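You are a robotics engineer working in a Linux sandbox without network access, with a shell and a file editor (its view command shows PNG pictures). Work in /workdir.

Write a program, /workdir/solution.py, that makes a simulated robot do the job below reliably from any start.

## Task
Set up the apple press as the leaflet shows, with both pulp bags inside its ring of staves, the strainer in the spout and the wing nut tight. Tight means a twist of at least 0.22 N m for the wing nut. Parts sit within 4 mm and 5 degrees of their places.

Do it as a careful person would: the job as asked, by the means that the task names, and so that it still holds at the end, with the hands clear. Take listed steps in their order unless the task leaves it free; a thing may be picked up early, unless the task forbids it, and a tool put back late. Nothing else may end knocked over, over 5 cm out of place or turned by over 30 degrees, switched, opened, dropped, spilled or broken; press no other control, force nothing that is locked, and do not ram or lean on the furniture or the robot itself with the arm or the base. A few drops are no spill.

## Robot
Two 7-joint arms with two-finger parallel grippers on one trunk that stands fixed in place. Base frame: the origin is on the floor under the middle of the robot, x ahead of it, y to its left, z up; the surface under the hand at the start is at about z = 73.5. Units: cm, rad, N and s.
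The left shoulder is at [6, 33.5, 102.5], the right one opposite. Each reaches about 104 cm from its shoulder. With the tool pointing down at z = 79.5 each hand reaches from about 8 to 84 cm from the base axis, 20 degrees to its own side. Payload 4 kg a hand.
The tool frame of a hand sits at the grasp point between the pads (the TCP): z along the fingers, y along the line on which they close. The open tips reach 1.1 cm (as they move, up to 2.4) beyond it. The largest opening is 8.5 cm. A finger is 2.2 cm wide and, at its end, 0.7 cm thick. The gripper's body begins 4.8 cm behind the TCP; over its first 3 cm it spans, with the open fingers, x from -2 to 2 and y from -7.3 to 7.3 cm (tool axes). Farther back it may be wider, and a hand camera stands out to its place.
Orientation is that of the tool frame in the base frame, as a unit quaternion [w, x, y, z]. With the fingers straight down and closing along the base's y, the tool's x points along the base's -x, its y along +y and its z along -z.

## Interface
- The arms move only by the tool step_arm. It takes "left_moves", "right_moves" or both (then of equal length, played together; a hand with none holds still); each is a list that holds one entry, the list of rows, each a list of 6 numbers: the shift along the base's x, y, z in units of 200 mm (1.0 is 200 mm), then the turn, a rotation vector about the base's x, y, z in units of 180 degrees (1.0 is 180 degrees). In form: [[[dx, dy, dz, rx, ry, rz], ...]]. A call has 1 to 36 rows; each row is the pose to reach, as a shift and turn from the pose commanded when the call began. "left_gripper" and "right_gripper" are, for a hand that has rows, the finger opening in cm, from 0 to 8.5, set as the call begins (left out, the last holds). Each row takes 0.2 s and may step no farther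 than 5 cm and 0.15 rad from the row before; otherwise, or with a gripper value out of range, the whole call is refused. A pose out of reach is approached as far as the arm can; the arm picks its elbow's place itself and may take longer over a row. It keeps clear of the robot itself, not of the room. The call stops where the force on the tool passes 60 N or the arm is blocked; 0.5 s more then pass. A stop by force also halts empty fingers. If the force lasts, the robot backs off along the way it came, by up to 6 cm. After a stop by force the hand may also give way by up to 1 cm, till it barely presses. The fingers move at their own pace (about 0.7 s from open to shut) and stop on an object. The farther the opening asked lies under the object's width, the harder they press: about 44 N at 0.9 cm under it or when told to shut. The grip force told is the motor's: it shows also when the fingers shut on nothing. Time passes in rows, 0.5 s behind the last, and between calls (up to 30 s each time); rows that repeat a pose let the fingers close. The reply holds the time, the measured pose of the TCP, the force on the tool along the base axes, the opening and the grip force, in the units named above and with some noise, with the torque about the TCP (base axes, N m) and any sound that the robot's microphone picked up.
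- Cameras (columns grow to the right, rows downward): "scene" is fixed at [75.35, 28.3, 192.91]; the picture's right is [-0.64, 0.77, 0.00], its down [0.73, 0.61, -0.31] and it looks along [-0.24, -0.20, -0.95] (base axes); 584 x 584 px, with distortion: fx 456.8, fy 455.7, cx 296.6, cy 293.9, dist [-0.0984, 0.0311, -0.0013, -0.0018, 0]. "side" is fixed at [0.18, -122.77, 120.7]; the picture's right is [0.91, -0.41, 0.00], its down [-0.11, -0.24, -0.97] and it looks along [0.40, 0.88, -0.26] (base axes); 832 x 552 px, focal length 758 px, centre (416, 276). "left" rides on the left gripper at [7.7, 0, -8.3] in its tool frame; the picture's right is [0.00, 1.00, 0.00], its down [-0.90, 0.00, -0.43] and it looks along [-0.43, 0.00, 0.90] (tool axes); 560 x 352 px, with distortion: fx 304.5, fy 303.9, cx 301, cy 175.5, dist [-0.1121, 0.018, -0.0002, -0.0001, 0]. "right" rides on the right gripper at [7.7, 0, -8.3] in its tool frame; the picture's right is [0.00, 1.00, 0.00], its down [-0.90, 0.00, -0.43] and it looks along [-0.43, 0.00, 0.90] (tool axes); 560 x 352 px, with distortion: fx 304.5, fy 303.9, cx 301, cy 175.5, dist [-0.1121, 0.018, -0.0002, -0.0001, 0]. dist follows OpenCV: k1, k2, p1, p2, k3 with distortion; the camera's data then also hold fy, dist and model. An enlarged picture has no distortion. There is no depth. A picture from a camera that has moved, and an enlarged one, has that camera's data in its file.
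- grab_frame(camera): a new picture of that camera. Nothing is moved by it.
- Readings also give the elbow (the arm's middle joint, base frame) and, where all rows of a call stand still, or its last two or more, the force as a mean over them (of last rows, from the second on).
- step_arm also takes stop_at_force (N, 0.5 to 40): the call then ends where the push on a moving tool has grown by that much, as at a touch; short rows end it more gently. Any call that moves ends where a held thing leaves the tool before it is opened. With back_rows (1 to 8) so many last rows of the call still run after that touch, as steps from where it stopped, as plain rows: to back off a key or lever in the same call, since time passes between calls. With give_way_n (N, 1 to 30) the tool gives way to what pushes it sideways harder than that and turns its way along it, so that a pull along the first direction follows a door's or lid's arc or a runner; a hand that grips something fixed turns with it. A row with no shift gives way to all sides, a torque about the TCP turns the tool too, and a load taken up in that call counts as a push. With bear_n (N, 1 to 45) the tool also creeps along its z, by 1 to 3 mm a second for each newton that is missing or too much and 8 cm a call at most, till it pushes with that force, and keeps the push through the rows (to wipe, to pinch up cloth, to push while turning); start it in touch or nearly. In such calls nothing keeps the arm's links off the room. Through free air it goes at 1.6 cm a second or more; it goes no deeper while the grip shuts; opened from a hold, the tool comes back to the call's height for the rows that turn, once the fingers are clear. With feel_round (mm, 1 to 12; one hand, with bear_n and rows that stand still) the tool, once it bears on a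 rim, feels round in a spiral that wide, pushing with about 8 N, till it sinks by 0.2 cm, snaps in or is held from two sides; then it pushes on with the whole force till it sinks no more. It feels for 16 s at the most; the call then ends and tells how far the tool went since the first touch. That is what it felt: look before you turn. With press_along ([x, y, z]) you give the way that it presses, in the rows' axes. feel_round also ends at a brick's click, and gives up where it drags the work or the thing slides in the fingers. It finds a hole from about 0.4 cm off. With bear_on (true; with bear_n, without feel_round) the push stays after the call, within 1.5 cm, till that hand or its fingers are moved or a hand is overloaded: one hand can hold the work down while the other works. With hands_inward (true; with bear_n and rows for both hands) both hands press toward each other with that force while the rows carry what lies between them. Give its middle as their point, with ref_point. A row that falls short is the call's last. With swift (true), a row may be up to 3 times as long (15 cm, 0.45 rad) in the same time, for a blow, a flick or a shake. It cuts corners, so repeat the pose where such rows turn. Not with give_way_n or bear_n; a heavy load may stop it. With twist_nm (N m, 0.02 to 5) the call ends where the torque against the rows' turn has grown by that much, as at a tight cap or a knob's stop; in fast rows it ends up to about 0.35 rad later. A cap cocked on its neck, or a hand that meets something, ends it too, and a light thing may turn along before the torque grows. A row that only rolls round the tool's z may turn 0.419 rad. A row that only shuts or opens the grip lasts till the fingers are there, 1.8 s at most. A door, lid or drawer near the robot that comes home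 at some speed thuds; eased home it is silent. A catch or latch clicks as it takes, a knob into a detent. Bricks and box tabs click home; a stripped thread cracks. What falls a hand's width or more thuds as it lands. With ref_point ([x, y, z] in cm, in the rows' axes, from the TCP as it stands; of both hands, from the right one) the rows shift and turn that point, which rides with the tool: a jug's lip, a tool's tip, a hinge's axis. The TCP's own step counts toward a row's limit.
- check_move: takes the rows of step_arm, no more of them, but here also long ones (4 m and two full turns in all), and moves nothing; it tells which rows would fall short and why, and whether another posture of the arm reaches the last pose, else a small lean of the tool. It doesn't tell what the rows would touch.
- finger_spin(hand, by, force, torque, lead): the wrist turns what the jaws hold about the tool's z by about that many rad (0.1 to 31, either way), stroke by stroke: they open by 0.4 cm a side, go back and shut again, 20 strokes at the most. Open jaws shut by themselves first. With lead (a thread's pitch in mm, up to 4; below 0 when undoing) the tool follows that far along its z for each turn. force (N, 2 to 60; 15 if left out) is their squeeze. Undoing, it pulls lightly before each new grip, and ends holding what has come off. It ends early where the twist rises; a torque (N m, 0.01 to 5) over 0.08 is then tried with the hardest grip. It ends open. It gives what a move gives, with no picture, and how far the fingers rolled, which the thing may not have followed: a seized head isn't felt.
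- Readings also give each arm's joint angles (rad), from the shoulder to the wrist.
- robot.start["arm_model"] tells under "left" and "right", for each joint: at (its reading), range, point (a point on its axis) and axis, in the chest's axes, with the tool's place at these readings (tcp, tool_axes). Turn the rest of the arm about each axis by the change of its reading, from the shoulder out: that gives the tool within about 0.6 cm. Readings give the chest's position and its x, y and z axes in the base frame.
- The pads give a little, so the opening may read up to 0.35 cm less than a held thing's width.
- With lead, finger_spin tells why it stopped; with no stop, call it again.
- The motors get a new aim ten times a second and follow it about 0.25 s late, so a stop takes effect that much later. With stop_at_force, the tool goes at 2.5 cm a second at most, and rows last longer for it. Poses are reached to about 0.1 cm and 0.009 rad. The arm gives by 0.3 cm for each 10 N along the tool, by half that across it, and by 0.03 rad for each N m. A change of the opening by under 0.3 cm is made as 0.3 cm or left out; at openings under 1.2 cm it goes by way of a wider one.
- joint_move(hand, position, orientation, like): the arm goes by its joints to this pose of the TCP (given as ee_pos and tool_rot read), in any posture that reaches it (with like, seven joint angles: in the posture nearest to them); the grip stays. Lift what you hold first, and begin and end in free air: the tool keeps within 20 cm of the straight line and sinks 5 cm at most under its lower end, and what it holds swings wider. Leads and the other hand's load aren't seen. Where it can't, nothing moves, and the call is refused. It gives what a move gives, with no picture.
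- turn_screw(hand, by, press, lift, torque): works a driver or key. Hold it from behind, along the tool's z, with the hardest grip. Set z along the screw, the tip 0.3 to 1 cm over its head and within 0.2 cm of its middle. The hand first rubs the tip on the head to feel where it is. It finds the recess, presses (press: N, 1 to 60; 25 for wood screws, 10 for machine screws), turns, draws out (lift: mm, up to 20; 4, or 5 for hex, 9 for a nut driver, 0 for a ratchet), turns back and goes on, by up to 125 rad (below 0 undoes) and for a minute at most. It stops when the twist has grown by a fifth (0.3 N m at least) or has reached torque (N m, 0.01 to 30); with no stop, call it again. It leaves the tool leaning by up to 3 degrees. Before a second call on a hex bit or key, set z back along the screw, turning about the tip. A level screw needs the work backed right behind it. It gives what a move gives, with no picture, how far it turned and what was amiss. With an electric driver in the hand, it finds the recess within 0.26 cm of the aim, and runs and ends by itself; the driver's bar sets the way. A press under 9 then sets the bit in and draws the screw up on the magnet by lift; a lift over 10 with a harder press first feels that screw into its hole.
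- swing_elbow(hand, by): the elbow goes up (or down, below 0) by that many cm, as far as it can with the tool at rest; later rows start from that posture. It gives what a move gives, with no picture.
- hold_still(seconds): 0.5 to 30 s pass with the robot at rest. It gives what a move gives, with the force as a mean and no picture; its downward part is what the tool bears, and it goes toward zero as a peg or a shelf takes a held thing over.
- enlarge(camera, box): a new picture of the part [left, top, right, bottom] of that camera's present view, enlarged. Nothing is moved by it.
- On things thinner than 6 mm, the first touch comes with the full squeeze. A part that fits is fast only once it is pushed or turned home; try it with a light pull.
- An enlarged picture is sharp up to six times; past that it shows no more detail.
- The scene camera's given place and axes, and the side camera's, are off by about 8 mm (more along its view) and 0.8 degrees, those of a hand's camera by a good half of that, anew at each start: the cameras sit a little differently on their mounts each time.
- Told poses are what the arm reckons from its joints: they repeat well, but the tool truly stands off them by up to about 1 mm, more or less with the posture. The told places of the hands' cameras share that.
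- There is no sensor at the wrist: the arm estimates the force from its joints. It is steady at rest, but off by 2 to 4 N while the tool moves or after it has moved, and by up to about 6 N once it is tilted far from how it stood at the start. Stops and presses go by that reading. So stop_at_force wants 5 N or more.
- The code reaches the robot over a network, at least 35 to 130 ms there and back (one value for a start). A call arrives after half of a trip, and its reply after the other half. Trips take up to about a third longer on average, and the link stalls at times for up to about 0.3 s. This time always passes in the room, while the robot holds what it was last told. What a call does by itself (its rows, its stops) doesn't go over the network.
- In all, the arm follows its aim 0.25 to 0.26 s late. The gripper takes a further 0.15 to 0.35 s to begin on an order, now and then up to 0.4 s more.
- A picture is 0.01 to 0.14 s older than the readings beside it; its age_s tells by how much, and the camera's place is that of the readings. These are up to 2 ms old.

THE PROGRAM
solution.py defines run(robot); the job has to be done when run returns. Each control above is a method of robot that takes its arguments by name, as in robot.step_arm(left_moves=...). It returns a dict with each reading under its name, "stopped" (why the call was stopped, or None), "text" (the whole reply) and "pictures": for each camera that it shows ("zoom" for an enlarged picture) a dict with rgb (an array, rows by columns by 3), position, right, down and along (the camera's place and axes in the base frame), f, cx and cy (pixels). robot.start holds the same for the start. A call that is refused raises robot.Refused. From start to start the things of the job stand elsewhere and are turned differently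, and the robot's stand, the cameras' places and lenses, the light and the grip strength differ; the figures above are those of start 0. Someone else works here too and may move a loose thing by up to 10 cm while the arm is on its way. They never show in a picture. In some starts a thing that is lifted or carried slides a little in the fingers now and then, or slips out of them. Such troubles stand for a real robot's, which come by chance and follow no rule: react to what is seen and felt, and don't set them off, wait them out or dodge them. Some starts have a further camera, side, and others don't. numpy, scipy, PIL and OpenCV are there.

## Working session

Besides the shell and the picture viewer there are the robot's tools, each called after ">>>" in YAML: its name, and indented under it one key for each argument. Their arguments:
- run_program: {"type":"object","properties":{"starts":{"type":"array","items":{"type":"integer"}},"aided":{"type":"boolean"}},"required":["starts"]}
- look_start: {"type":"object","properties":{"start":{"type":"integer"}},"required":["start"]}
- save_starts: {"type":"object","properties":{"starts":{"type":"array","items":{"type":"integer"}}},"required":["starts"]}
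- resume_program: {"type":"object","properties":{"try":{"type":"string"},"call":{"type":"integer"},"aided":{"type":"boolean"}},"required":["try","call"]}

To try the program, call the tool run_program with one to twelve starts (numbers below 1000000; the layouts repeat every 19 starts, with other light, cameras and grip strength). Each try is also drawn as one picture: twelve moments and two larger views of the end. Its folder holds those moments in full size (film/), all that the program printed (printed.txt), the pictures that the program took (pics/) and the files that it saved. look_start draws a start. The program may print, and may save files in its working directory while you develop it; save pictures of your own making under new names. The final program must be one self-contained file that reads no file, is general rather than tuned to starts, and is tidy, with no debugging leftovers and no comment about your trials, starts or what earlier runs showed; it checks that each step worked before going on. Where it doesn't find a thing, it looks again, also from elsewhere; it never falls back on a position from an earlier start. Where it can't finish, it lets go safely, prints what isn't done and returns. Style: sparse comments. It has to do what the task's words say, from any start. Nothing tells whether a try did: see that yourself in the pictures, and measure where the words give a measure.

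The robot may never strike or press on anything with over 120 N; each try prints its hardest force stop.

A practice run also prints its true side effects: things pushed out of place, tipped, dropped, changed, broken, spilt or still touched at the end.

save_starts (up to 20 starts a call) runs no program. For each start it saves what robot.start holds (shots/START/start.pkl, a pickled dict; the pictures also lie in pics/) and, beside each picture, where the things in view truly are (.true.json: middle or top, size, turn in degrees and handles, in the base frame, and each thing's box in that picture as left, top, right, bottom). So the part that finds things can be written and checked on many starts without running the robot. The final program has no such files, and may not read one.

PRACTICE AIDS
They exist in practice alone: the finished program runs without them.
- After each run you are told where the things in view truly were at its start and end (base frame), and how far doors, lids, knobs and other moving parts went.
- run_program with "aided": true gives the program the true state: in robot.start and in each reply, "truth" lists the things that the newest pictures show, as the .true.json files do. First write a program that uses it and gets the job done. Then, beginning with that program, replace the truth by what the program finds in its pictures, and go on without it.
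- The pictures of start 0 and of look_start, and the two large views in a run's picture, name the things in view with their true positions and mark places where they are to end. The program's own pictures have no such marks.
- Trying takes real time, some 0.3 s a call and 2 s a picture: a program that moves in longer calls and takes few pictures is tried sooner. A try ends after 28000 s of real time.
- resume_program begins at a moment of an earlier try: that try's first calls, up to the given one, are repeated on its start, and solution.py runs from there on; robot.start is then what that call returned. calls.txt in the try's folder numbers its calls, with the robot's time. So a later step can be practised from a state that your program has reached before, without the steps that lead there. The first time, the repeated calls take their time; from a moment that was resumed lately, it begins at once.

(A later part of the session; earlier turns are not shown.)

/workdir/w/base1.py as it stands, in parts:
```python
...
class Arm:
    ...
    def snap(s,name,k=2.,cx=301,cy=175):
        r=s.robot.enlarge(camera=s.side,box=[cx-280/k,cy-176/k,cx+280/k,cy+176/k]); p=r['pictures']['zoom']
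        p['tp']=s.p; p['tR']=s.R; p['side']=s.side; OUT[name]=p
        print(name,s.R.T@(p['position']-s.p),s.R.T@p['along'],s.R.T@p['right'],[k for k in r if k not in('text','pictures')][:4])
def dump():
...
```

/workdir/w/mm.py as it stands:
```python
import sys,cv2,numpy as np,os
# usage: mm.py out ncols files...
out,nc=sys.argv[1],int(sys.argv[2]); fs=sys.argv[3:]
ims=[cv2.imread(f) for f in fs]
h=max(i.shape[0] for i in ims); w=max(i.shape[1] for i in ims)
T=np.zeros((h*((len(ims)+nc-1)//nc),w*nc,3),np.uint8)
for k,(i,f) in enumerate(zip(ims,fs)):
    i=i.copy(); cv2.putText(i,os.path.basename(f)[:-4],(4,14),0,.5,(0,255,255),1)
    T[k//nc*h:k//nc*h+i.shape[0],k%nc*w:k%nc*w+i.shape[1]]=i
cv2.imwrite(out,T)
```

```bash
cd /workdir; grep -v "^panz\|^rpanz" runs/004_start0/printed.txt | sed "s/\['stopped.*//; s/approached as far as the arm can//" | cut -c1-170 | head -80
```

```text
look err [-0.039 -0.079  0.012] [ 0.002 -0.002  0.001] [0.415, 0.642, -0.51, 1.072, 0.298, 1.496, 1.934] [29.08, 23.5, 136.41] [ 0.  -1.5 -0.2]
pan0 [ 7.639 -0.089 -8.288] [-0.429  0.001  0.903] [ 0.001  1.    -0.001] 
look err [ 0.05   0.108 -0.018] [-0.006 -0.001  0.   ] [0.546, 0.761, -0.34, 0.81, 0.229, 1.595, 1.302] [31.01, 18.49, 133.11] [ 0.5 -0.7  0.2]
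pan1 [ 7.758 -0.126 -8.293] [-0.431  0.002  0.902] [ 0.002  1.    -0.002] 
look err [-0.054 -0.009  0.052] [ 0.004  0.003 -0.002] [0.236, 0.518, -0.284, 1.316, -0.108, 1.075, 0.798] [26.31, 28.71, 139.1] [ 1.8 -0.3 -0.2]
pan2 [ 7.784 -0.    -8.235] [-0.433 -0.     0.902] [0.    1.    0.001] 
look err [ 0.008 -0.019  0.003] [-0.004 -0.001 -0.004] [0.714, 0.36, 0.131, 1.662, 0.089, 0.7, -0.305] [17.6, 23.71, 141.81] [1.9 1.4 0.3]
pan3 [ 7.755  0.066 -8.246] [-0.431 -0.002  0.903] [0.001 1.    0.003] 
look err [-0.111  0.101 -0.198] [ 0.001 -0.008  0.003] [0.517, 1.141, -1.417, 0.054, 1.4, 1.984, -0.229] [39.6, 15.1, 120.6] [ 0.7 -0.6 -2.3]
pan4 [ 7.764  0.078 -8.292] [-0.43  -0.     0.903] [0.003 1.    0.001] 
look err [ 0.099 -0.145  0.211] [ 0.006  0.009 -0.002] [-0.22, 0.822, -1.613, 2.203, 1.735, 1.262, -1.808] [35.4, 40.8, 131.61] [0.9 0.4 1.3]
pan5 [ 7.744  0.078 -8.219] [-0.431 -0.002  0.902] [-0.001  1.     0.002] 
look err [ 0.041  0.    -0.08 ] [0.005 0.001 0.   ] [0.232, 0.956, -1.302, 0.979, 1.178, 1.789, -1.826] [39.29, 26.21, 127.31] [ 1.1  1.3 -2.1]
pan6 [ 7.648  0.098 -8.282] [-0.429  0.001  0.903] [0.003 1.    0.   ] 
look err [0.021 0.028 0.032] [ 0.    -0.003  0.004] [-0.059, 0.888, -1.328, 1.08, 0.867, 1.703, -2.733] [38.09, 35.91, 129.5] [ 0.4 -1.3  0.4]
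pan7 [ 7.548  0.024 -8.292] [-0.429  0.002  0.903] [ 0.002  1.    -0.001] 
look err [-0.041  0.04  -0.016] [-0.005  0.003 -0.003] [0.134, 0.991, -1.431, 1.988, 1.47, 1.431, -2.086] [40.68, 29.4, 126.11] [1.7 1.6 2.5]
spout0 [ 7.726  0.097 -8.27 ] [-0.43  -0.002  0.903] [0.001 1.    0.003] 
look err [-0.001 -0.08   0.035] [-0.003 -0.     0.005] [0.712, 1.052, -1.014, 2.276, 1.749, 1.759, -2.887] [34.01, 9.89, 123.81] [1.8 1.4 0.4]
spout1 [ 7.705  0.088 -8.246] [-0.431 -0.002  0.902] [-0.001  1.     0.002] 
look err [-0.06  0.05  0.03] [-0.001  0.007 -0.001] [0.04, 1.11, -1.457, 1.529, 1.098, 1.489, 0.051] [43.41, 32.62, 121.71] [0.8 0.4 0.5]
spout2 [ 7.802 -0.062 -8.28 ] [-0.432 -0.     0.902] [0.002 1.    0.001] 
    left hand out of reach, : row 6 (row 6: joint 4 at its end (1 is at the shoulder); short by 2.9 cm and 0.07 rad)
look err [ 1.507 -1.34   1.964] [ 0.004  0.011 -0.065] [-1.007, 0.305, -1.763, 2.534, 1.138, 0.616, -1.595] [11.3, 43.91, 142.79] [1.4 0.3 0.7]
tray0 [ 7.753  0.104 -8.279] [-0.43  -0.     0.903] [0.001 1.    0.001] 
    left hand out of reach, : row 1 (row 1: joint 4 at its end (1 is at the shoulder); short by 1.9 cm and 0.105 rad)
look err [ 7.701 -1.38   5.394] [ 0.02   0.534 -0.065] [-1.005, 0.307, -1.763, 2.534, 1.138, 0.618, -1.595] [11.39, 43.89, 142.81] [1.4 0.3 0.7]
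tray1 [ 7.744  0.093 -8.283] [-0.43  -0.001  0.903] [0.002 1.    0.002] 
look err [0.03  0.    0.042] [ 0.003 -0.    -0.001] [-0.571, 0.997, -1.778, 2.117, 0.977, 1.438, 0.005] [34.81, 52.98, 125.89] [1.8 1.1 0.6]
tray2 [ 7.747 -0.041 -8.282] [-0.431  0.001  0.902] [ 0.002  1.    -0.   ] 
look err [-0.05  -0.03   0.032] [0.004 0.001 0.001] [-1.066, 0.593, -1.798, 1.901, 0.949, 1.159, -0.977] [16.01, 53.81, 137.7] [ 2.  -0.2  0.5]
rack0 [ 7.753  0.101 -8.293] [-0.429 -0.003  0.903] [-0.     1.     0.003] 
    left hand out of reach, : row 4 (row 4: joint 4 at its end (1 is at the shoulder); short by 1.5 cm and 0.052 rad)
look err [1.424 0.07  0.43 ] [-0.002  0.058 -0.001] [-1.709, 0.476, -2.356, 2.532, 1.438, 0.738, -1.646] [1.8, 51.5, 140.1] [2.1 1.4 2.4]
rack1 [ 7.732  0.091 -8.271] [-0.431 -0.001  0.902] [0.001 1.    0.001] 
look err [ 0.04  -0.08   0.152] [0.    0.003 0.003] [-0.426, 0.932, -1.665, 1.333, 0.956, 1.787, 0.56] [35.92, 47.89, 128.09] [ 0.1 -0.2  1.8]
rack2 [ 7.78  -0.055 -8.27 ] [-0.431  0.001  0.902] [0.001 1.    0.   ] 
look err [-0.059  0.046 -0.067] [ 0.003  0.002 -0.004] [-0.969, 0.949, -1.295, 1.73, 1.326, 0.958, -0.908] [24.3, 61.49, 127.49] [0.5 0.4 0.9]
plate0 [ 7.689  0.138 -8.303] [-0.429 -0.002  0.903] [0.    1.    0.002] 
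    left hand out of reach, : row 6 (row 6: joint 4 at its end (1 is at the shoulder); short by 1.3 cm and 0.087 rad)
look err [1.159 0.163 0.712] [-0.019  0.083  0.001] [-1.112, 1.374, -1.22, 2.527, 2.817, 1.405, -1.899] [23.42, 70.29, 111.31] [0.3 1.8 2.6]
plate1 [ 7.701  0.14  -8.253] [-0.431 -0.004  0.902] [-0.001  1.     0.003] 
look err [ 0.009  0.03  -0.017] [0.002 0.002 0.004] [-1.969, 0.951, -2.04, 2.396, 1.194, 1.129, -0.976] [-8.49, 63.69, 127.29] [ 1.   1.2 -0.4]
bag0 [ 7.716  0.146 -8.292] [-0.429 -0.002  0.903] [0.    1.    0.002] 
    left hand out of reach, : row 1 (row 1: joint 4 at its end (1 is at the shoulder); short by 0.4 cm and 0.017 rad)
look err [7.382 2.688 4.179] [-0.175  0.484  0.004] [-2.063, 0.991, -2.096, 2.522, 1.302, 1.063, -1.059] [-11.79, 63.01, 125.99] [ 0.8  0.6 -0.2]
bag1 [ 7.7    0.078 -8.265] [-0.43  -0.001  0.903] [0.001 1.    0.001] 
look err [-0.031 -0.002 -0.012] [-0.001 -0.001 -0.001] [-1.178, 1.049, -1.81, 2.025, 1.056, 1.7, 0.325] [18.58, 66.92, 124.0] [ 2.1  1.4 -0.5]
bag2 [ 7.782 -0.007 -8.342] [-0.43   0.001  0.903] [ 0.001  1.    -0.   ] 
look err [ 0.   -0.03  0.03] [-0.     0.003 -0.003] [-0.483, 0.557, -0.747, 1.637, 0.408, 1.115, 1.196] [25.0, -43.81, 138.4] [-1.1  0.1  1.1]
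hoop0 [ 7.68   0.035 -8.31 ] [-0.428  0.001  0.904] [0.002 1.    0.   ] 
look err [0.018 0.04  0.003] [-0.001  0.001  0.004] [-0.543, 0.18, -0.419, 2.171, 0.024, 0.374, 0.129] [11.91, -37.29, 143.9] [-1.4 -0.9  1.1]
hoop1 [ 7.69   0.013 -8.322] [-0.43  -0.002  0.903] [0.    1.    0.003] 
    right hand out of reach, : row 3 (row 3: joint 4 at its end (1 is at the shoulder); short by 1.5 cm and 0.087 rad)
look err [ 4.999 -0.02   2.263] [-0.005  0.285 -0.003] [-1.11, 0.208, -0.953, 2.534, -0.192, -0.182, 0.426] [8.91, -40.69, 143.8] [ 0.1 -0.9  0.5]
hoop2 [ 7.721  0.012 -8.295] [-0.431 -0.002  0.902] [0.    1.    0.003] 
    right hand out of reach, : row 1 (row 1: joint 4 at its end (1 is at the shoulder); short by 3.3 cm and 0.035 rad)
look err [15.227 -8.45   3.084] [ 0.    -0.232 -0.002] [-1.129, 0.204, -0.972, 2.531, -0.183, -0.168, 0.414] [8.71, -40.6, 143.81] [-0.4 -1.7  1.2]
block0 [ 7.673  0.011 -8.301] [-0.431 -0.003  0.902] [0.    1.    0.004] 
    right hand out of reach, : row 1 (row 1: joint 4 at its end (1 is at the shoulder); short by 4.0 cm and 0.052 rad)
look err [21.391 -8.46   6.484] [ 0.001  0.292 -0.002] [-1.129, 0.206, -0.972, 2.531, -0.183, -0.166, 0.414] [8.71, -40.6, 143.81] [-0.5 -1.5  1.3]
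block1 [ 7.681  0.011 -8.295] [-0.431 -0.003  0.902] [-0.     1.     0.004] 
look err [-0.021 -0.029 -0.026] [0.    0.003 0.001] [-1.777, -0.283, -2.569, 2.347, 0.278, 0.173, -0.757] [6.78, -20.81, 142.79] [-0.7 -0.5  0.5]
nut0 [ 7.696 -0.026 -8.314] [-0.429 -0.002  0.904] [0.001 1.    0.002] 
    right hand out of reach, : row 2 (row 2: joint 4 at its end (1 is at the shoulder); short by 0.6 cm and 0.035 rad)
look err [ 5.184  1.867 -0.037] [-0.112  0.334  0.005] [-1.21, -0.41, -2.044, 2.532, 0.295, -0.113, -0.92] [-1.49, -17.3, 140.8] [1.7 0.  0.9]
nut1 [ 7.712  0.008 -8.303] [-0.431  0.     0.903] [0.002 1.    0.001] 
look err [0.054 0.063 0.007] [ 0.002 -0.011 -0.   ] [-1.546, -0.791, -2.0, 1.67, 2.564, -1.178, -1.559] [3.82, -2.71, 131.7] [-0.4 -0.7 -0.4]
nut2 [ 7.697 -0.004 -8.305] [-0.43   0.002  0.903] [ 0.001  1.    -0.001] 
    right hand out of reach, : row 8 (row 8: joint 6, 7 at its end (1 is at the shoulder); short by 0.4 cm and 0.122 rad)
look err [-0.804  2.884 -0.432] [ 0.004 -0.006  0.769] [-1.878, -1.323, -1.166, 1.857, 1.946, -2.049, -3.061] [17.51, 6.3, 112.2] [-0.6  0.6  1.4]
nut3 [ 7.7   -0.013 -8.295] [-0.432  0.001  0.902] [0.004 1.    0.001] 
look err [-0.028  0.016  0.003] [ 0.006 -0.003  0.004] [-1.81, -1.155, -1.222, 1.571, 1.663, -1.607, -2.293] [14.3, 4.89, 118.91] [-1.1 -0.1 -0.3]
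rpan0 [ 7.657  0.007 -8.326] [-0.43  -0.     0.903] [0. 1. 0.] 
look err [ 0.    -0.018  0.002] [ 0.003 -0.002  0.003] [-2.142, -1.058, -1.606, 0.599, 1.902, -1.967, -1.389] [25.0, -1.2, 122.62] [-1.1  0.   0.4]
rpan1 [ 7.717 -0.008 -8.365] [-0.43   0.001  0.903] [ 0.     1.    -0.001] 
    right hand out of reach, : row 4 (row 4: joint 6, 7 at its end (1 is at the shoulder); short by 0.7 cm and 0.157 rad)
look err [-3.17   5.188 -0.098] [-0.001 -0.002  1.229] [-2.244, -1.124, -1.34, 0.705, 1.709, -2.049, -3.063] [29.11, -2.48, 120.11] [-0.5 -0.2  1.2]
rpan2 [ 7.685 -0.009 -8.305] [-0.431 -0.001  0.902] [0.004 1.    0.003] 
```

```bash
cd /workdir/runs/004_start0; python3 ../../w/mm.py ../../w/a.png 3 pan3.png panz3.png panz5.png spout0.png spout1.png spout2.png tray0.png tray2.png rack0.png plate0.png plate1.png bag0.png bag2.png nut0.png nut2.png
```

```text
(no output)
```

View /workdir/w/a.png

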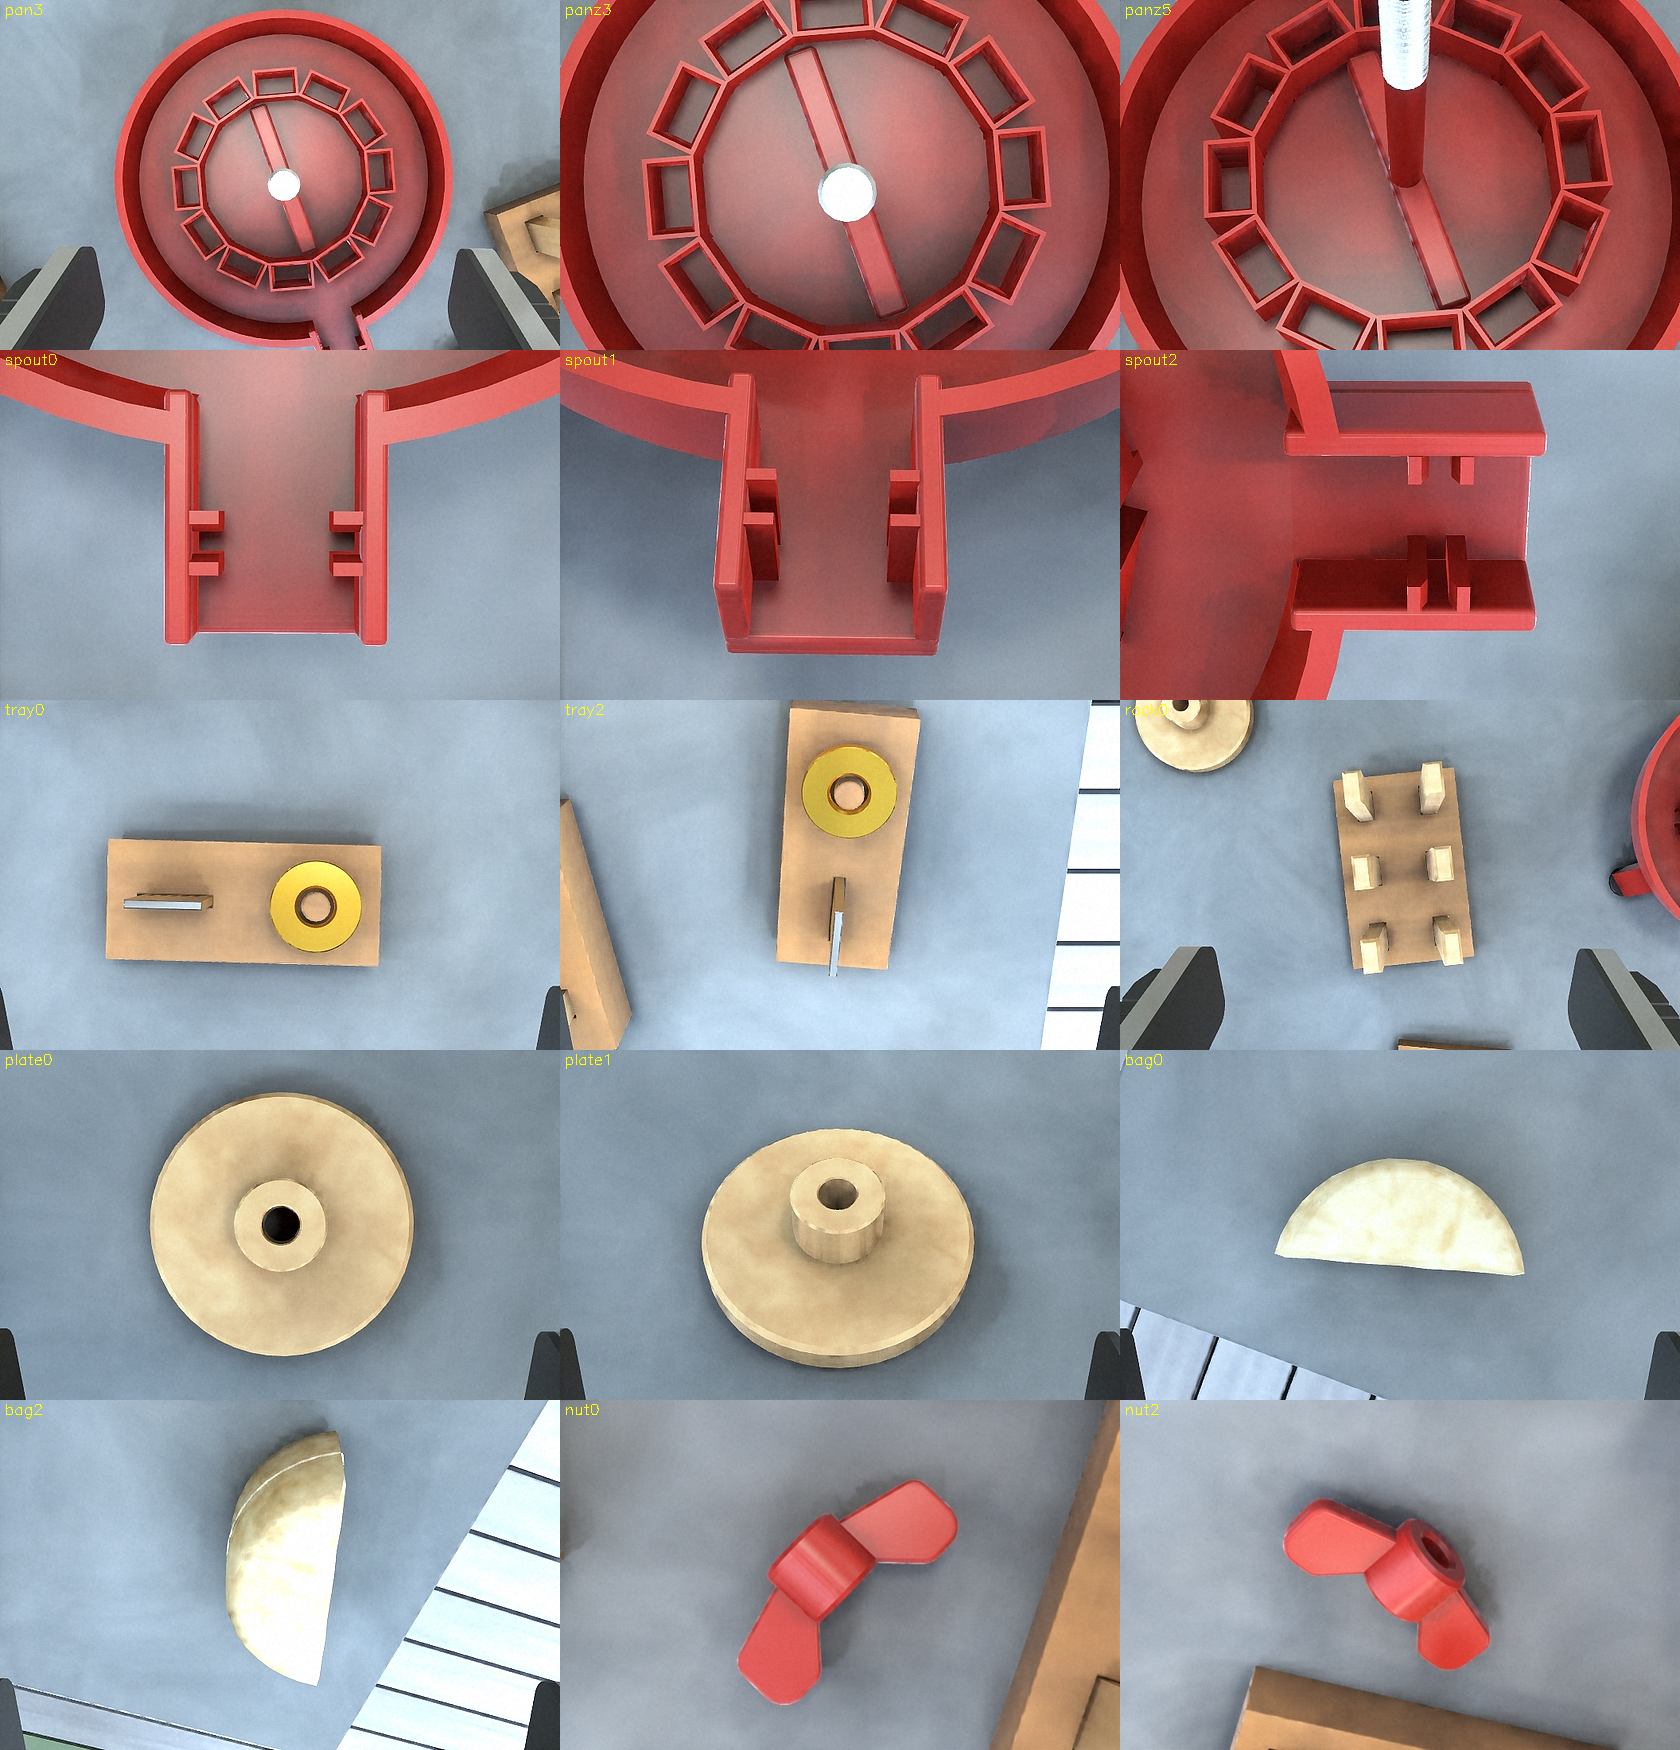

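```bash
cd /workdir; cat > w/vis0.py <<'E'
import numpy as np, cv2, pickle
from scipy.spatial.transform import Rotation as Rot
np.set_printoptions(precision=3,suppress=True,linewidth=170)
def rotv(v): return cv2.Rodrigues(np.asarray(v,float))[0]
def Rz(a): c,s=np.cos(a),np.sin(a); return np.array([[c,-s,0],[s,c,0],[0,0,1.]])
MP=np.array([7.7,0,-8.3]); a=np.arcsin(.43); MR=np.array([[0,1,0],[-np.cos(a),0,-np.sin(a)],[-np.sin(a),0,np.cos(a)]]).T
class View:
    def __init__(s,p,mode='cam'):
        s.rgb=p['rgb']; s.img=cv2.GaussianBlur(p['rgb'].astype(np.float32),(0,0),.7)
        s.f,s.c=p['f'],np.array([p['cx'],p['cy']]); s.C0=np.array(p['position']); 
        U,_,V=np.linalg.svd(np.array([p['right'],p['down'],p['along']]).T); s.R0=U@V
        if mode=='tool': s.C0=p['tp']+s.R0@MR.T@MP
        s.set(np.zeros(6))
    def set(s,e): s.C=s.C0+s.R0@e[:3]; s.R=s.R0@rotv(np.radians(e[3:6]))
    def project(s,P):
        q=(P-s.C)@s.R; return q[...,:2]/q[...,2:]*s.f+s.c
    def ray(s,uv):
        uv=np.asarray(uv,float); return np.concatenate([(uv-s.c)/s.f,np.ones(uv.shape[:-1]+(1,))],-1)@s.R.T
    def at(s,uv,z):
        r=s.ray(uv); return s.C+r*((z-s.C[2])/r[...,2:])
    def sample(s,uv,img=None):
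        uv=uv.astype(np.float32); return cv2.remap(s.img if img is None else img,uv[...,0],uv[...,1],cv2.INTER_LINEAR,borderMode=cv2.BORDER_REPLICATE)
    def edges(s,P,N,pol,rng):
        uv=s.project(P); t=s.project(P+N[:,:3]*.01)-uv; t/=np.linalg.norm(t,axis=1,keepdims=True)+1e-9
        n=np.c_[t[:,1],-t[:,0]]
        k=np.arange(-np.ceil(rng)-1,np.ceil(rng)+1.1,.5)
        pr=sum(s.sample(uv[:,None]+n[:,None]*k[None,:,None]+t[:,None]*j) for j in(-1,0,1))/3
        g=pr[:,2:]-pr[:,:-2]; k=k[1:-1]
        m=np.linalg.norm(g,axis=2); sg=g.sum(2)
        m=np.where(pol[:,None]*sg<0,0,m)
        pk=(m[:,1:-1]>=m[:,2:])&(m[:,1:-1]>m[:,:-2])
        sc=np.sqrt(m[:,1:-1])*pk*np.exp(-.5*(k[1:-1]/rng)**2); j=sc.argmax(1)+1; i=np.arange(len(j))
        a,b,c=m[i,j-1],m[i,j],m[i,j+1]; d=k[j]+.25*(a-c)/np.minimum(a-2*b+c,-1e-6)
        h,w=s.img.shape[:2]
        ok=(sc.max(1)>0)&(b>5)&(uv>3).all(1)&(uv[:,0]<w-4)&(uv[:,1]<h-4)
        return uv+n*d[:,None],n,ok
def seg(a,b,n,trim=.12):
    a,b=np.array(a,float),np.array(b,float); t=np.linspace(trim,1-trim,n)[:,None]
    return np.c_[a+t*(b-a),np.tile((b-a)/np.linalg.norm(b-a),(n,1))]
def circ(r,z,n,a0=0,a1=2*np.pi):
    a=a0+(np.arange(n)+.5)*(a1-a0)/n
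    return np.c_[r*np.cos(a),r*np.sin(a),np.full(n,z),-np.sin(a),np.cos(a),np.zeros(n)]
def rect(x0,x1,y0,y1,z,nx,ny):
    return np.vstack([seg((x0,y0,z),(x1,y0,z),nx),seg((x1,y0,z),(x1,y1,z),ny),seg((x1,y1,z),(x0,y1,z),nx),seg((x0,y1,z),(x0,y0,z),ny)])
def pol(E,p): return np.c_[E,np.full(len(E),p)]
def xf(E,R,t): 
    E=E.copy(); E[:,:3]=E[:,:3]@R.T+t; E[:,3:6]=E[:,3:6]@R.T; return E
def fit(views,model,x,free,ranges,prior=None,verbose=False):
    x=np.array(x,float); x0=x.copy(); free=np.array(free)
    for rng in ranges:
        obs=[]
        for i,v in enumerate(views):
            E=model(x,i,v); d=np.linalg.norm(E[:,:3].mean(0)-v.C); r=max(1.5,rng*v.f/d)
            obs.append(v.edges(E[:,:3],E[:,3:6],E[:,6],r)+(d/v.f,))
        def res(x): return [((v.project(E[:,:3])-o[0])*o[1]).sum(1)[o[2]]*o[3] for i,(v,o) in enumerate(zip(views,obs)) for E in [model(x,i,v)]]
        r=np.concatenate(res(x)); J=np.array([(np.concatenate(res(x+1e-3*np.eye(len(x))[k]))-r)/1e-3 for k in free]).T
        dx=np.zeros(len(free)); lam=np.full(len(free),1e-3) if prior is None else prior
        for _ in range(8):
            w=1/(1+((r+J@dx)/(.3*rng))**2)**2
            dx=-np.linalg.solve(J.T@(J*w[:,None])+np.diag(lam),J.T@(w*r))
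        x[free]+=dx
    rs=res(x)
    if verbose: print('med res',np.array([np.median(abs(r)) for r in rs]),'inl',np.array([(abs(r)<.04).sum()/len(o[2]) for r,o in zip(rs,obs)]))
    return x
def draw(v,E,k=2):
    im=cv2.resize(v.rgb[:,:,::-1],None,fx=k,fy=k,interpolation=cv2.INTER_CUBIC)
    for p in (v.project(E[:,:3])+.5)*k-.5: cv2.circle(im,(int(p[0]*16),int(p[1]*16)),16,(0,255,0),-1,cv2.LINE_AA,4)
    return im
def tri(obs):
    A=np.zeros((3,3)); b=np.zeros(3)
    for v,uv in obs:
        r=v.ray(uv); r/=np.linalg.norm(r); M=np.eye(3)-np.outer(r,r); A+=M; b+=M@v.C
    P=np.linalg.solve(A,b); return P
E
cat > w/g1.py <<'E'
from vis0 import *
o=pickle.load(open('../runs/004_start0/out.pkl','rb'))
V={k:View(p) for k,p in o.items()}
print(tri([(V['spout0'],(166,293)),(V['spout1'],(154,238)),(V['spout2'],(416,279))]))
print(tri([(V['spout0'],(386,295)),(V['spout1'],(387,240)),(V['spout2'],(426,82))]))
print('sock',tri([(V['panz3'],(82,160)),(V['panz5'],(84,141))]),tri([(V['panz3'],(489,207)),(V['panz5'],(492,185))]))
print(V['panz3'].at([[82,160],[88,240],[133,156],[139,234],[87,165],[127,161],[484,126],[489,207],[287,192]],80.2))
print(V['pan3'].at([[115,178],[453,178],[125,178]],80.4))
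E
cd w; python3 g1.py
```

```text
[42.535  3.716 80.158]
[42.532  0.236 80.173]
sock [59.295  8.052 80.861] [53.07  -4.353 80.826]
[[59.349  8.174 80.2  ]
 [56.688  8.931 80.2  ]
 [58.875  6.476 80.2  ]
 [56.278  7.208 80.2  ]
 [59.128  8.072 80.2  ]
 [58.784  6.73  80.2  ]
 [55.692 -5.244 80.2  ]
 [53.008 -4.451 80.2  ]
 [55.887  1.917 80.2  ]]
[[59.884 11.683 80.4  ]
 [52.638 -8.141 80.4  ]
 [59.67  11.097 80.4  ]]
```

```bash
cd /workdir/w; cat > g2.py <<'E'
from vis0 import *
import sys
o=pickle.load(open('../runs/004_start0/out.pkl','rb'))
mode=sys.argv[1]
names=[k for k in o if k.startswith('pan') or k.startswith('spout')]
V=[View(o[k],mode) for k in names]
# x: cx cy yaw | he6 | zs r0 r1 w wall | zr Ri Ro | zsp x1 y0 y1 | ribs xa xb xc xd yr zrib | tip r
L='cx cy yaw e0 e1 e2 e3 e4 e5 zs r0 r1 w wall zr Ri Ro zsp x1 y0 y1 xa xb xc xd yr zrib rt'.split()
x0=[56.3,2.0,180, 0,0,0,0,0,0, 80.8,5.05,6.75,1.35,.16, 80.4,9.9,10.55, 80.15,13.8,1.4,1.75, 11.8,12.0,12.5,12.7,.87,80.1,.52]
def model(x,i,v):
    p=dict(zip(L,x)); v.set(x[3:9]); g=lambda k:p[k]
    S=np.vstack([pol(rect(p['r0'],p['r1'],-p['w'],p['w'],p['zs'],3,5),-1),pol(rect(p['r0']+p['wall'],p['r1']-p['wall'],-p['w']+p['wall'],p['w']-p['wall'],p['zs'],3,5),1)])
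    S[:,6]*=SG
    E=[xf(S,Rz(np.radians(15+30*k)),0) for k in range(12)]
    E+=[pol(circ(p['Ro'],p['zr'],90,.2,6.08),0),pol(circ(p['Ri'],p['zr'],90,.2,6.08),SG)]
    for s in(1,-1):
        z=p['zsp']
        E+=[pol(seg((10.6,s*p['y1'],z),(p['x1'],s*p['y1'],z),12),0),pol(seg((10.,s*p['y0'],z),(11.7,s*p['y0'],z),8),0),pol(seg((p['x1'],s*p['y0'],z),(p['x1'],s*p['y1'],z),4,.3),0)]
        z=p['zrib']
        for k,q in zip(('xa','xb','xc','xd'),(1,-1,1,-1)): E+=[pol(seg((p[k],s*p['yr'],z),(p[k],s*1.35,z),5),q*s*SG)]
        E+=[pol(seg((p['xa'],s*p['yr'],z),(p['xb'],s*p['yr'],z),2,.35),0),pol(seg((p['xc'],s*p['yr'],z),(p['xd'],s*p['yr'],z),2,.35),0)]
    return xf(np.vstack(E),Rz(np.radians(p['yaw'])),[p['cx'],p['cy'],0])
SG=int(sys.argv[2])
x=fit(V,model,x0,[0,1,2,3,4,5,6,7,8,9,14],[.7,.6,.5,.4,.3,.3,.2,.2],verbose=True); print(dict(zip(L,x.round(3).tolist())))
x=fit(V,model,x,range(len(L)-1),[.2,.2,.15,.15,.1,.1,.08,.08],verbose=True); print(dict(zip(L,x.round(3).tolist())))
cv2.imwrite('a.png',np.vstack([np.hstack([draw(V[i],model(x,i,V[i]),1.5) for i in r]) for r in([6,11],[16,18])]))
E
time python3 g2.py cam -1;  python3 g2.py tool 1; python3 g2.py cam 1
```

```text
med res [0.025 0.02  0.026 0.021 0.021 0.024 0.021 0.014 0.022 0.019 0.022 0.015 0.014 0.016 0.018 0.018 0.072 0.098 0.147] inl [0.577 0.602 0.609 0.597 0.698 0.435 0.659 0.447 0.705 0.597 0.638 0.459 0.726 0.502 0.736 0.586 0.038 0.033 0.035]
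{'cx': 55.824, 'cy': 2.059, 'yaw': 179.861, 'e0': 0.243, 'e1': 0.394, 'e2': 0.537, 'e3': -0.103, 'e4': -0.579, 'e5': -0.175, 'zs': 80.658, 'r0': 5.05, 'r1': 6.75, 'w': 1.35, 'wall': 0.16, 'zr': 80.358, 'Ri': 9.9, 'Ro': 10.55, 'zsp': 80.15, 'x1': 13.8, 'y0': 1.4, 'y1': 1.75, 'xa': 11.8, 'xb': 12.0, 'xc': 12.5, 'xd': 12.7, 'yr': 0.87, 'zrib': 80.1, 'rt': 0.52}
med res [0.018 0.004 0.015 0.007 0.012 0.017 0.013 0.006 0.01  0.013 0.017 0.008 0.006 0.012 0.007 0.01  0.017 0.013 0.009] inl [0.838 0.667 0.902 0.662 0.889 0.576 0.856 0.518 0.902 0.683 0.761 0.545 0.938 0.602 0.906 0.679 0.089 0.103 0.1  ]
{'cx': 55.811, 'cy': 2.059, 'yaw': 179.824, 'e0': 0.247, 'e1': 0.43, 'e2': -0.169, 'e3': -0.052, 'e4': -0.577, 'e5': -0.141, 'zs': 80.691, 'r0': 5.127, 'r1': 6.903, 'w': 1.388, 'wall': 0.164, 'zr': 80.362, 'Ri': 10.12, 'Ro': 10.63, 'zsp': 80.334, 'x1': 14.032, 'y0': 1.351, 'y1': 1.732, 'xa': 11.871, 'xb': 12.191, 'xc': 12.703, 'xd': 12.542, 'yr': 0.9, 'zrib': 80.371, 'rt': 0.52}
med res [0.051 0.062 0.07  0.071 0.073 0.065 0.074 0.064 0.08  0.07  0.05  0.07  0.082 0.071 0.064 0.071 0.044 0.056 0.105] inl [0.306 0.221 0.258 0.191 0.282 0.183 0.245 0.155 0.211 0.173 0.297 0.152 0.235 0.144 0.276 0.186 0.062 0.064 0.042]
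{'cx': 55.946, 'cy': 2.145, 'yaw': 179.923, 'e0': 0.218, 'e1': 0.371, 'e2': 0.542, 'e3': -0.168, 'e4': -0.54, 'e5': -0.252, 'zs': 80.647, 'r0': 5.05, 'r1': 6.75, 'w': 1.35, 'wall': 0.16, 'zr': 79.96, 'Ri': 9.9, 'Ro': 10.55, 'zsp': 80.15, 'x1': 13.8, 'y0': 1.4, 'y1': 1.75, 'xa': 11.8, 'xb': 12.0, 'xc': 12.5, 'xd': 12.7, 'yr': 0.87, 'zrib': 80.1, 'rt': 0.52}
med res [0.028 0.017 0.007 0.014 0.014 0.014 0.006 0.011 0.011 0.006 0.012 0.003 0.01  0.013 0.01  0.011 0.007 0.012 0.005] inl [0.561 0.58  0.802 0.595 0.803 0.532 0.724 0.492 0.798 0.605 0.686 0.518 0.827 0.545 0.809 0.617 0.126 0.118 0.106]
{'cx': 55.757, 'cy': 2.149, 'yaw': 179.895, 'e0': 0.146, 'e1': 0.391, 'e2': -0.042, 'e3': -0.154, 'e4': -0.398, 'e5': -0.213, 'zs': 80.693, 'r0': 5.276, 'r1': 6.719, 'w': 1.221, 'wall': -0.164, 'zr': 80.377, 'Ri': 9.876, 'Ro': 10.596, 'zsp': 80.338, 'x1': 13.577, 'y0': 1.349, 'y1': 1.73, 'xa': 11.708, 'xb': 12.017, 'xc': 12.504, 'xd': 12.678, 'yr': 0.848, 'zrib': 80.391, 'rt': 0.52}
med res [0.051 0.063 0.07  0.076 0.072 0.063 0.075 0.062 0.083 0.077 0.048 0.069 0.086 0.068 0.062 0.073 0.043 0.051 0.092] inl [0.302 0.203 0.25  0.183 0.291 0.167 0.248 0.144 0.208 0.185 0.312 0.156 0.244 0.139 0.256 0.183 0.07  0.036 0.042]
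{'cx': 55.999, 'cy': 2.073, 'yaw': 179.949, 'e0': 0.204, 'e1': 0.377, 'e2': 0.481, 'e3': -0.14, 'e4': -0.535, 'e5': -0.247, 'zs': 80.675, 'r0': 5.05, 'r1': 6.75, 'w': 1.35, 'wall': 0.16, 'zr': 79.979, 'Ri': 9.9, 'Ro': 10.55, 'zsp': 80.15, 'x1': 13.8, 'y0': 1.4, 'y1': 1.75, 'xa': 11.8, 'xb': 12.0, 'xc': 12.5, 'xd': 12.7, 'yr': 0.87, 'zrib': 80.1, 'rt': 0.52}
med res [0.019 0.004 0.016 0.006 0.012 0.018 0.013 0.006 0.011 0.012 0.017 0.008 0.006 0.012 0.007 0.011 0.016 0.012 0.007] inl [0.721 0.588 0.8   0.603 0.774 0.533 0.723 0.492 0.8   0.605 0.655 0.517 0.817 0.547 0.818 0.612 0.103 0.105 0.118]
{'cx': 55.811, 'cy': 2.059, 'yaw': 179.814, 'e0': 0.241, 'e1': 0.436, 'e2': -0.153, 'e3': -0.043, 'e4': -0.568, 'e5': -0.129, 'zs': 80.691, 'r0': 5.289, 'r1': 6.736, 'w': 1.224, 'wall': -0.164, 'zr': 80.359, 'Ri': 9.916, 'Ro': 10.627, 'zsp': 80.332, 'x1': 13.608, 'y0': 1.35, 'y1': 1.731, 'xa': 11.739, 'xb': 11.985, 'xc': 12.54, 'xd': 12.576, 'yr': 0.893, 'zrib': 80.362, 'rt': 0.52}
real	0m8.401s
user	0m8.917s
sys	0m0.189s
```

```bash
cd /workdir/w; sed -i 's/^x0=.*/x0=[55.81,2.06,179.85, .24,.42,.2,-.05,-.57,-.14, 80.69,5.07,6.82,1.37,.16, 80.36,10.0,10.5, 80.33,13.75,1.35,1.72, 11.7,11.9,12.35,12.55,.87,80.35,.52]/; s/\[0,1,2,3,4,5,6,7,8,9,14\],\[.7,.6,.5,.4,.3,.3,.2,.2\]/[0,1,2,3,4,5,6,7,8,9,14],[.1,.1]/; s/\[.2,.2,.15,.15,.1,.1,.08,.08\]/[.1,.1,.1,.1,.08,.08,.06,.06]/' g2.py; python3 g2.py tool -1 | tail -2; python3 g2.py cam -1 | tail -2
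```

```text
med res [0.027 0.018 0.007 0.014 0.013 0.013 0.005 0.011 0.009 0.006 0.011 0.003 0.011 0.014 0.008 0.01  0.005 0.007 0.005] inl [0.636 0.647 0.906 0.656 0.924 0.574 0.859 0.52  0.911 0.68  0.823 0.545 0.93  0.598 0.924 0.683 0.133 0.138 0.112]
{'cx': 55.758, 'cy': 2.15, 'yaw': 179.917, 'e0': 0.145, 'e1': 0.389, 'e2': -0.059, 'e3': -0.158, 'e4': -0.397, 'e5': -0.237, 'zs': 80.696, 'r0': 5.114, 'r1': 6.887, 'w': 1.385, 'wall': 0.164, 'zr': 80.381, 'Ri': 10.09, 'Ro': 10.6, 'zsp': 80.342, 'x1': 13.719, 'y0': 1.348, 'y1': 1.729, 'xa': 11.848, 'xb': 11.932, 'xc': 12.295, 'xd': 12.506, 'yr': 0.895, 'zrib': 80.386, 'rt': 0.52}
med res [0.019 0.004 0.015 0.006 0.012 0.017 0.014 0.006 0.01  0.013 0.018 0.008 0.006 0.011 0.007 0.01  0.016 0.007 0.007] inl [0.844 0.667 0.905 0.662 0.905 0.574 0.856 0.52  0.909 0.68  0.759 0.545 0.938 0.602 0.921 0.679 0.095 0.135 0.112]
{'cx': 55.812, 'cy': 2.059, 'yaw': 179.826, 'e0': 0.24, 'e1': 0.433, 'e2': -0.165, 'e3': -0.047, 'e4': -0.567, 'e5': -0.139, 'zs': 80.691, 'r0': 5.127, 'r1': 6.903, 'w': 1.388, 'wall': 0.164, 'zr': 80.359, 'Ri': 10.118, 'Ro': 10.63, 'zsp': 80.331, 'x1': 13.768, 'y0': 1.35, 'y1': 1.732, 'xa': 11.871, 'xb': 11.966, 'xc': 12.327, 'xd': 12.541, 'yr': 0.903, 'zrib': 80.362, 'rt': 0.52}
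```

View /workdir/w/a.png

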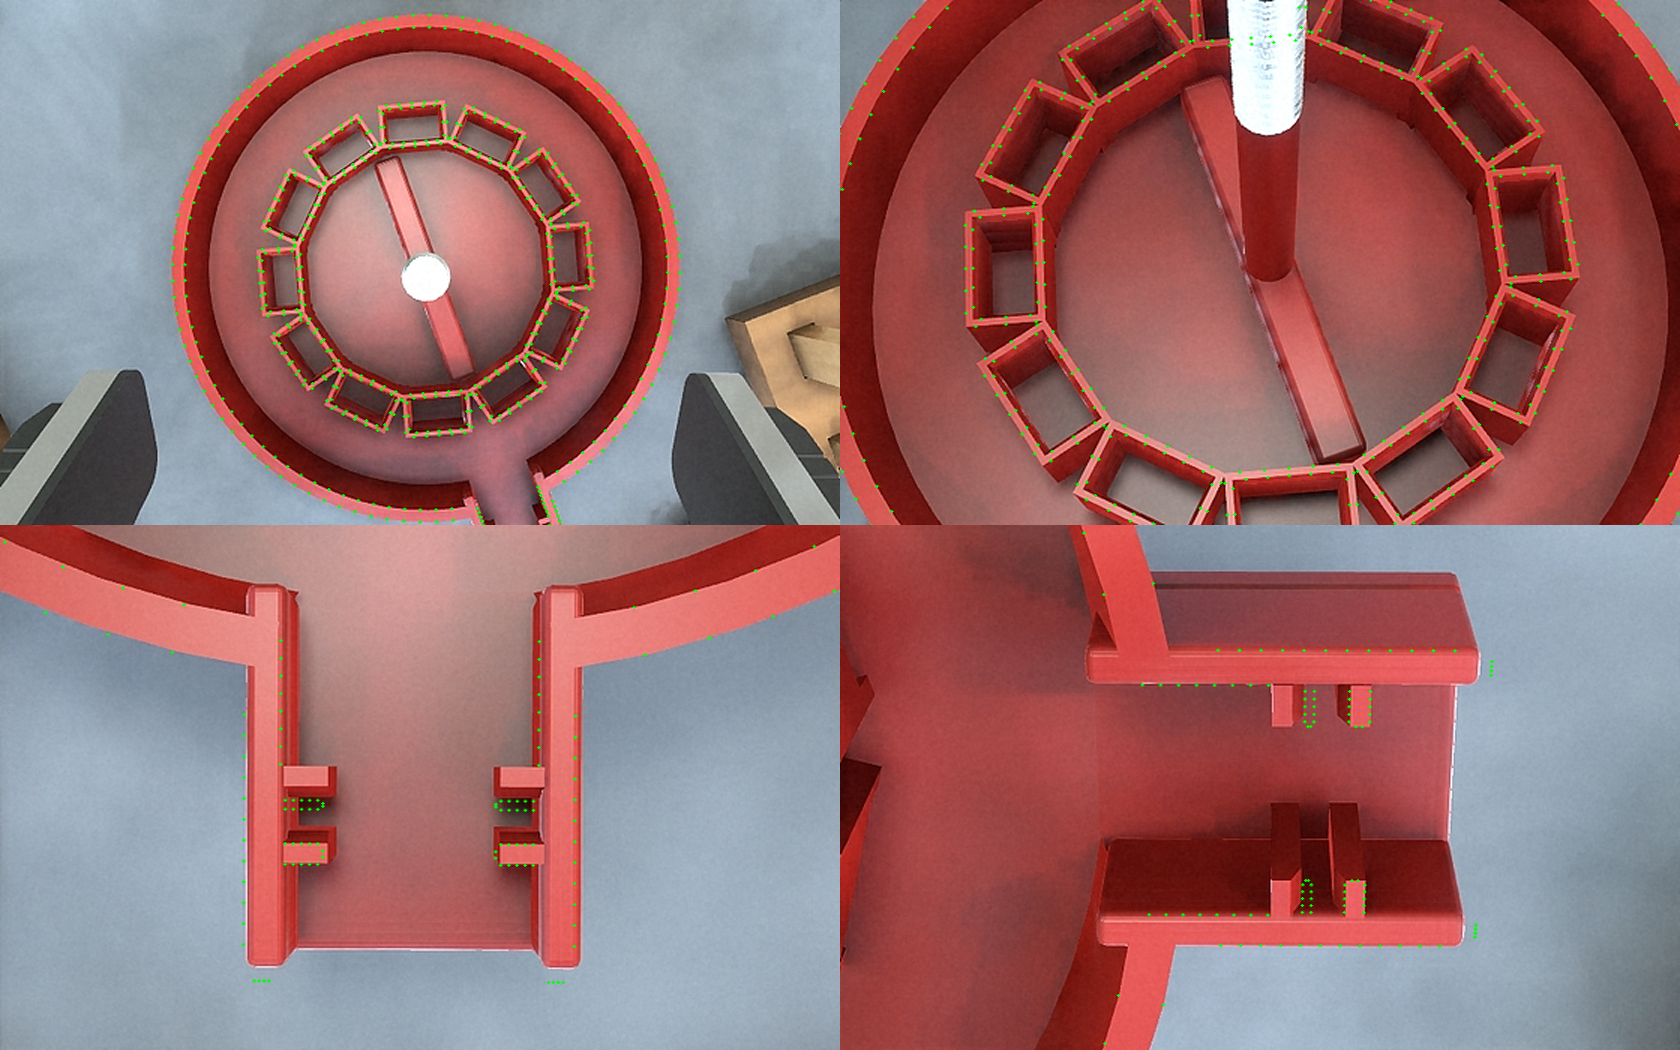

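```bash
cd /workdir/w; sed -i 's/80.33,13.75,1.35,1.72, 11.7,11.9,12.35,12.55/80.33,13.6,1.35,1.72, 11.5,11.7,12.3,12.5/' g2.py; python3 g2.py tool -1 | tail -1
sed "s/k.startswith('pan') or k.startswith('spout')/k.startswith('rpan')/; s/^x0=.*/x0=[55.76,2.15,179.9, 0,0,0,0,0,0, 80.7,5.114,6.886,1.385,.164, 80.4,10.1,10.6, 80.35,13.6,1.35,1.73, 11.5,11.7,12.3,12.5,.9,80.4,.52]/; s/\[0,1,2,3,4,5,6,7,8,9,14\],\[.1,.1\]/range(9),[.7,.6,.5,.4,.3,.2,.15,.1,.1]/; /range(len(L)-1)/d; /imwrite/d" g2.py > g3.py; python3 g3.py tool -1
cat > g4.py <<'E'
from vis0 import *
o=pickle.load(open('../runs/004_start0/out.pkl','rb'))
V={k:View(p,'tool') for k,p in o.items()}
for k,v in V.items():
    if o[k]['side']=='left': v.set(np.array([.145,.389,-.059,-.158,-.397,-.237]))
def T(*a): return tri([(V[a[i]],a[i+1]) for i in range(0,len(a),2)])
print('plate hub',T('plate0',(281,175),'plate1',(277,144)))
print('washer',T('tray0',(316,206),'tray2',(289,92)))
print('strainer',T('tray0',(125,205),'tray2',(273,276)),T('tray0',(201,206),'tray2',(279,212)))
print('tray',T('tray0',(109,140),'tray2',(217,261)),T('tray0',(106,259),'tray2',(327,269)),T('tray0',(382,146),'tray2',(230,8)))
print('floor: rib end',T('panz3',(242,49),'panz5',(243,56)), 'spout floor',T('spout0',(280,282),'spout1',(275,287)),V['spout1'].at([[197,287],[352,287]],78.0))
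E
python3 g4.py; cd ../runs/004_start0; python3 ../../w/mm.py ../../w/a.png 3 hoop0.png hoop1.png hoop2.png block0.png nut1.png nut3.png rack1.png rack2.png bag1.png
```

```text
{'cx': 55.758, 'cy': 2.149, 'yaw': 179.914, 'e0': 0.143, 'e1': 0.389, 'e2': -0.053, 'e3': -0.158, 'e4': -0.393, 'e5': -0.233, 'zs': 80.695, 'r0': 5.113, 'r1': 6.885, 'w': 1.385, 'wall': 0.164, 'zr': 80.38, 'Ri': 10.088, 'Ro': 10.598, 'zsp': 80.34, 'x1': 13.579, 'y0': 1.348, 'y1': 1.729, 'xa': 11.495, 'xb': 11.707, 'xc': 12.294, 'xd': 12.505, 'yr': 0.893, 'zrib': 80.383, 'rt': 0.52}
med res [0.011 0.006 0.017 0.005 0.014 0.021] inl [0.836 0.471 0.917 0.677 0.756 0.477]
{'cx': 55.766, 'cy': 2.135, 'yaw': 180.004, 'e0': -0.032, 'e1': -0.35, 'e2': 0.506, 'e3': 0.126, 'e4': -0.178, 'e5': 0.227, 'zs': 80.7, 'r0': 5.114, 'r1': 6.886, 'w': 1.385, 'wall': 0.164, 'zr': 80.4, 'Ri': 10.1, 'Ro': 10.6, 'zsp': 80.35, 'x1': 13.6, 'y0': 1.35, 'y1': 1.73, 'xa': 11.5, 'xb': 11.7, 'xc': 12.3, 'xd': 12.5, 'yr': 0.9, 'zrib': 80.4, 'rt': 0.52}
plate hub [65.034 47.723 76.875]
washer [34.154 22.684 76.185]
strainer [34.672 29.017 77.708] [34.471 26.539 77.516]
tray [36.929 30.025 75.152] [32.598 30.442 75.044] [36.128 20.125 75.091]
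floor: rib end [60.741  2.017 79.226] spout floor [42.188  2.102 78.594] [[42.437  3.414 78.   ]
 [42.469  0.832 78.   ]]
```

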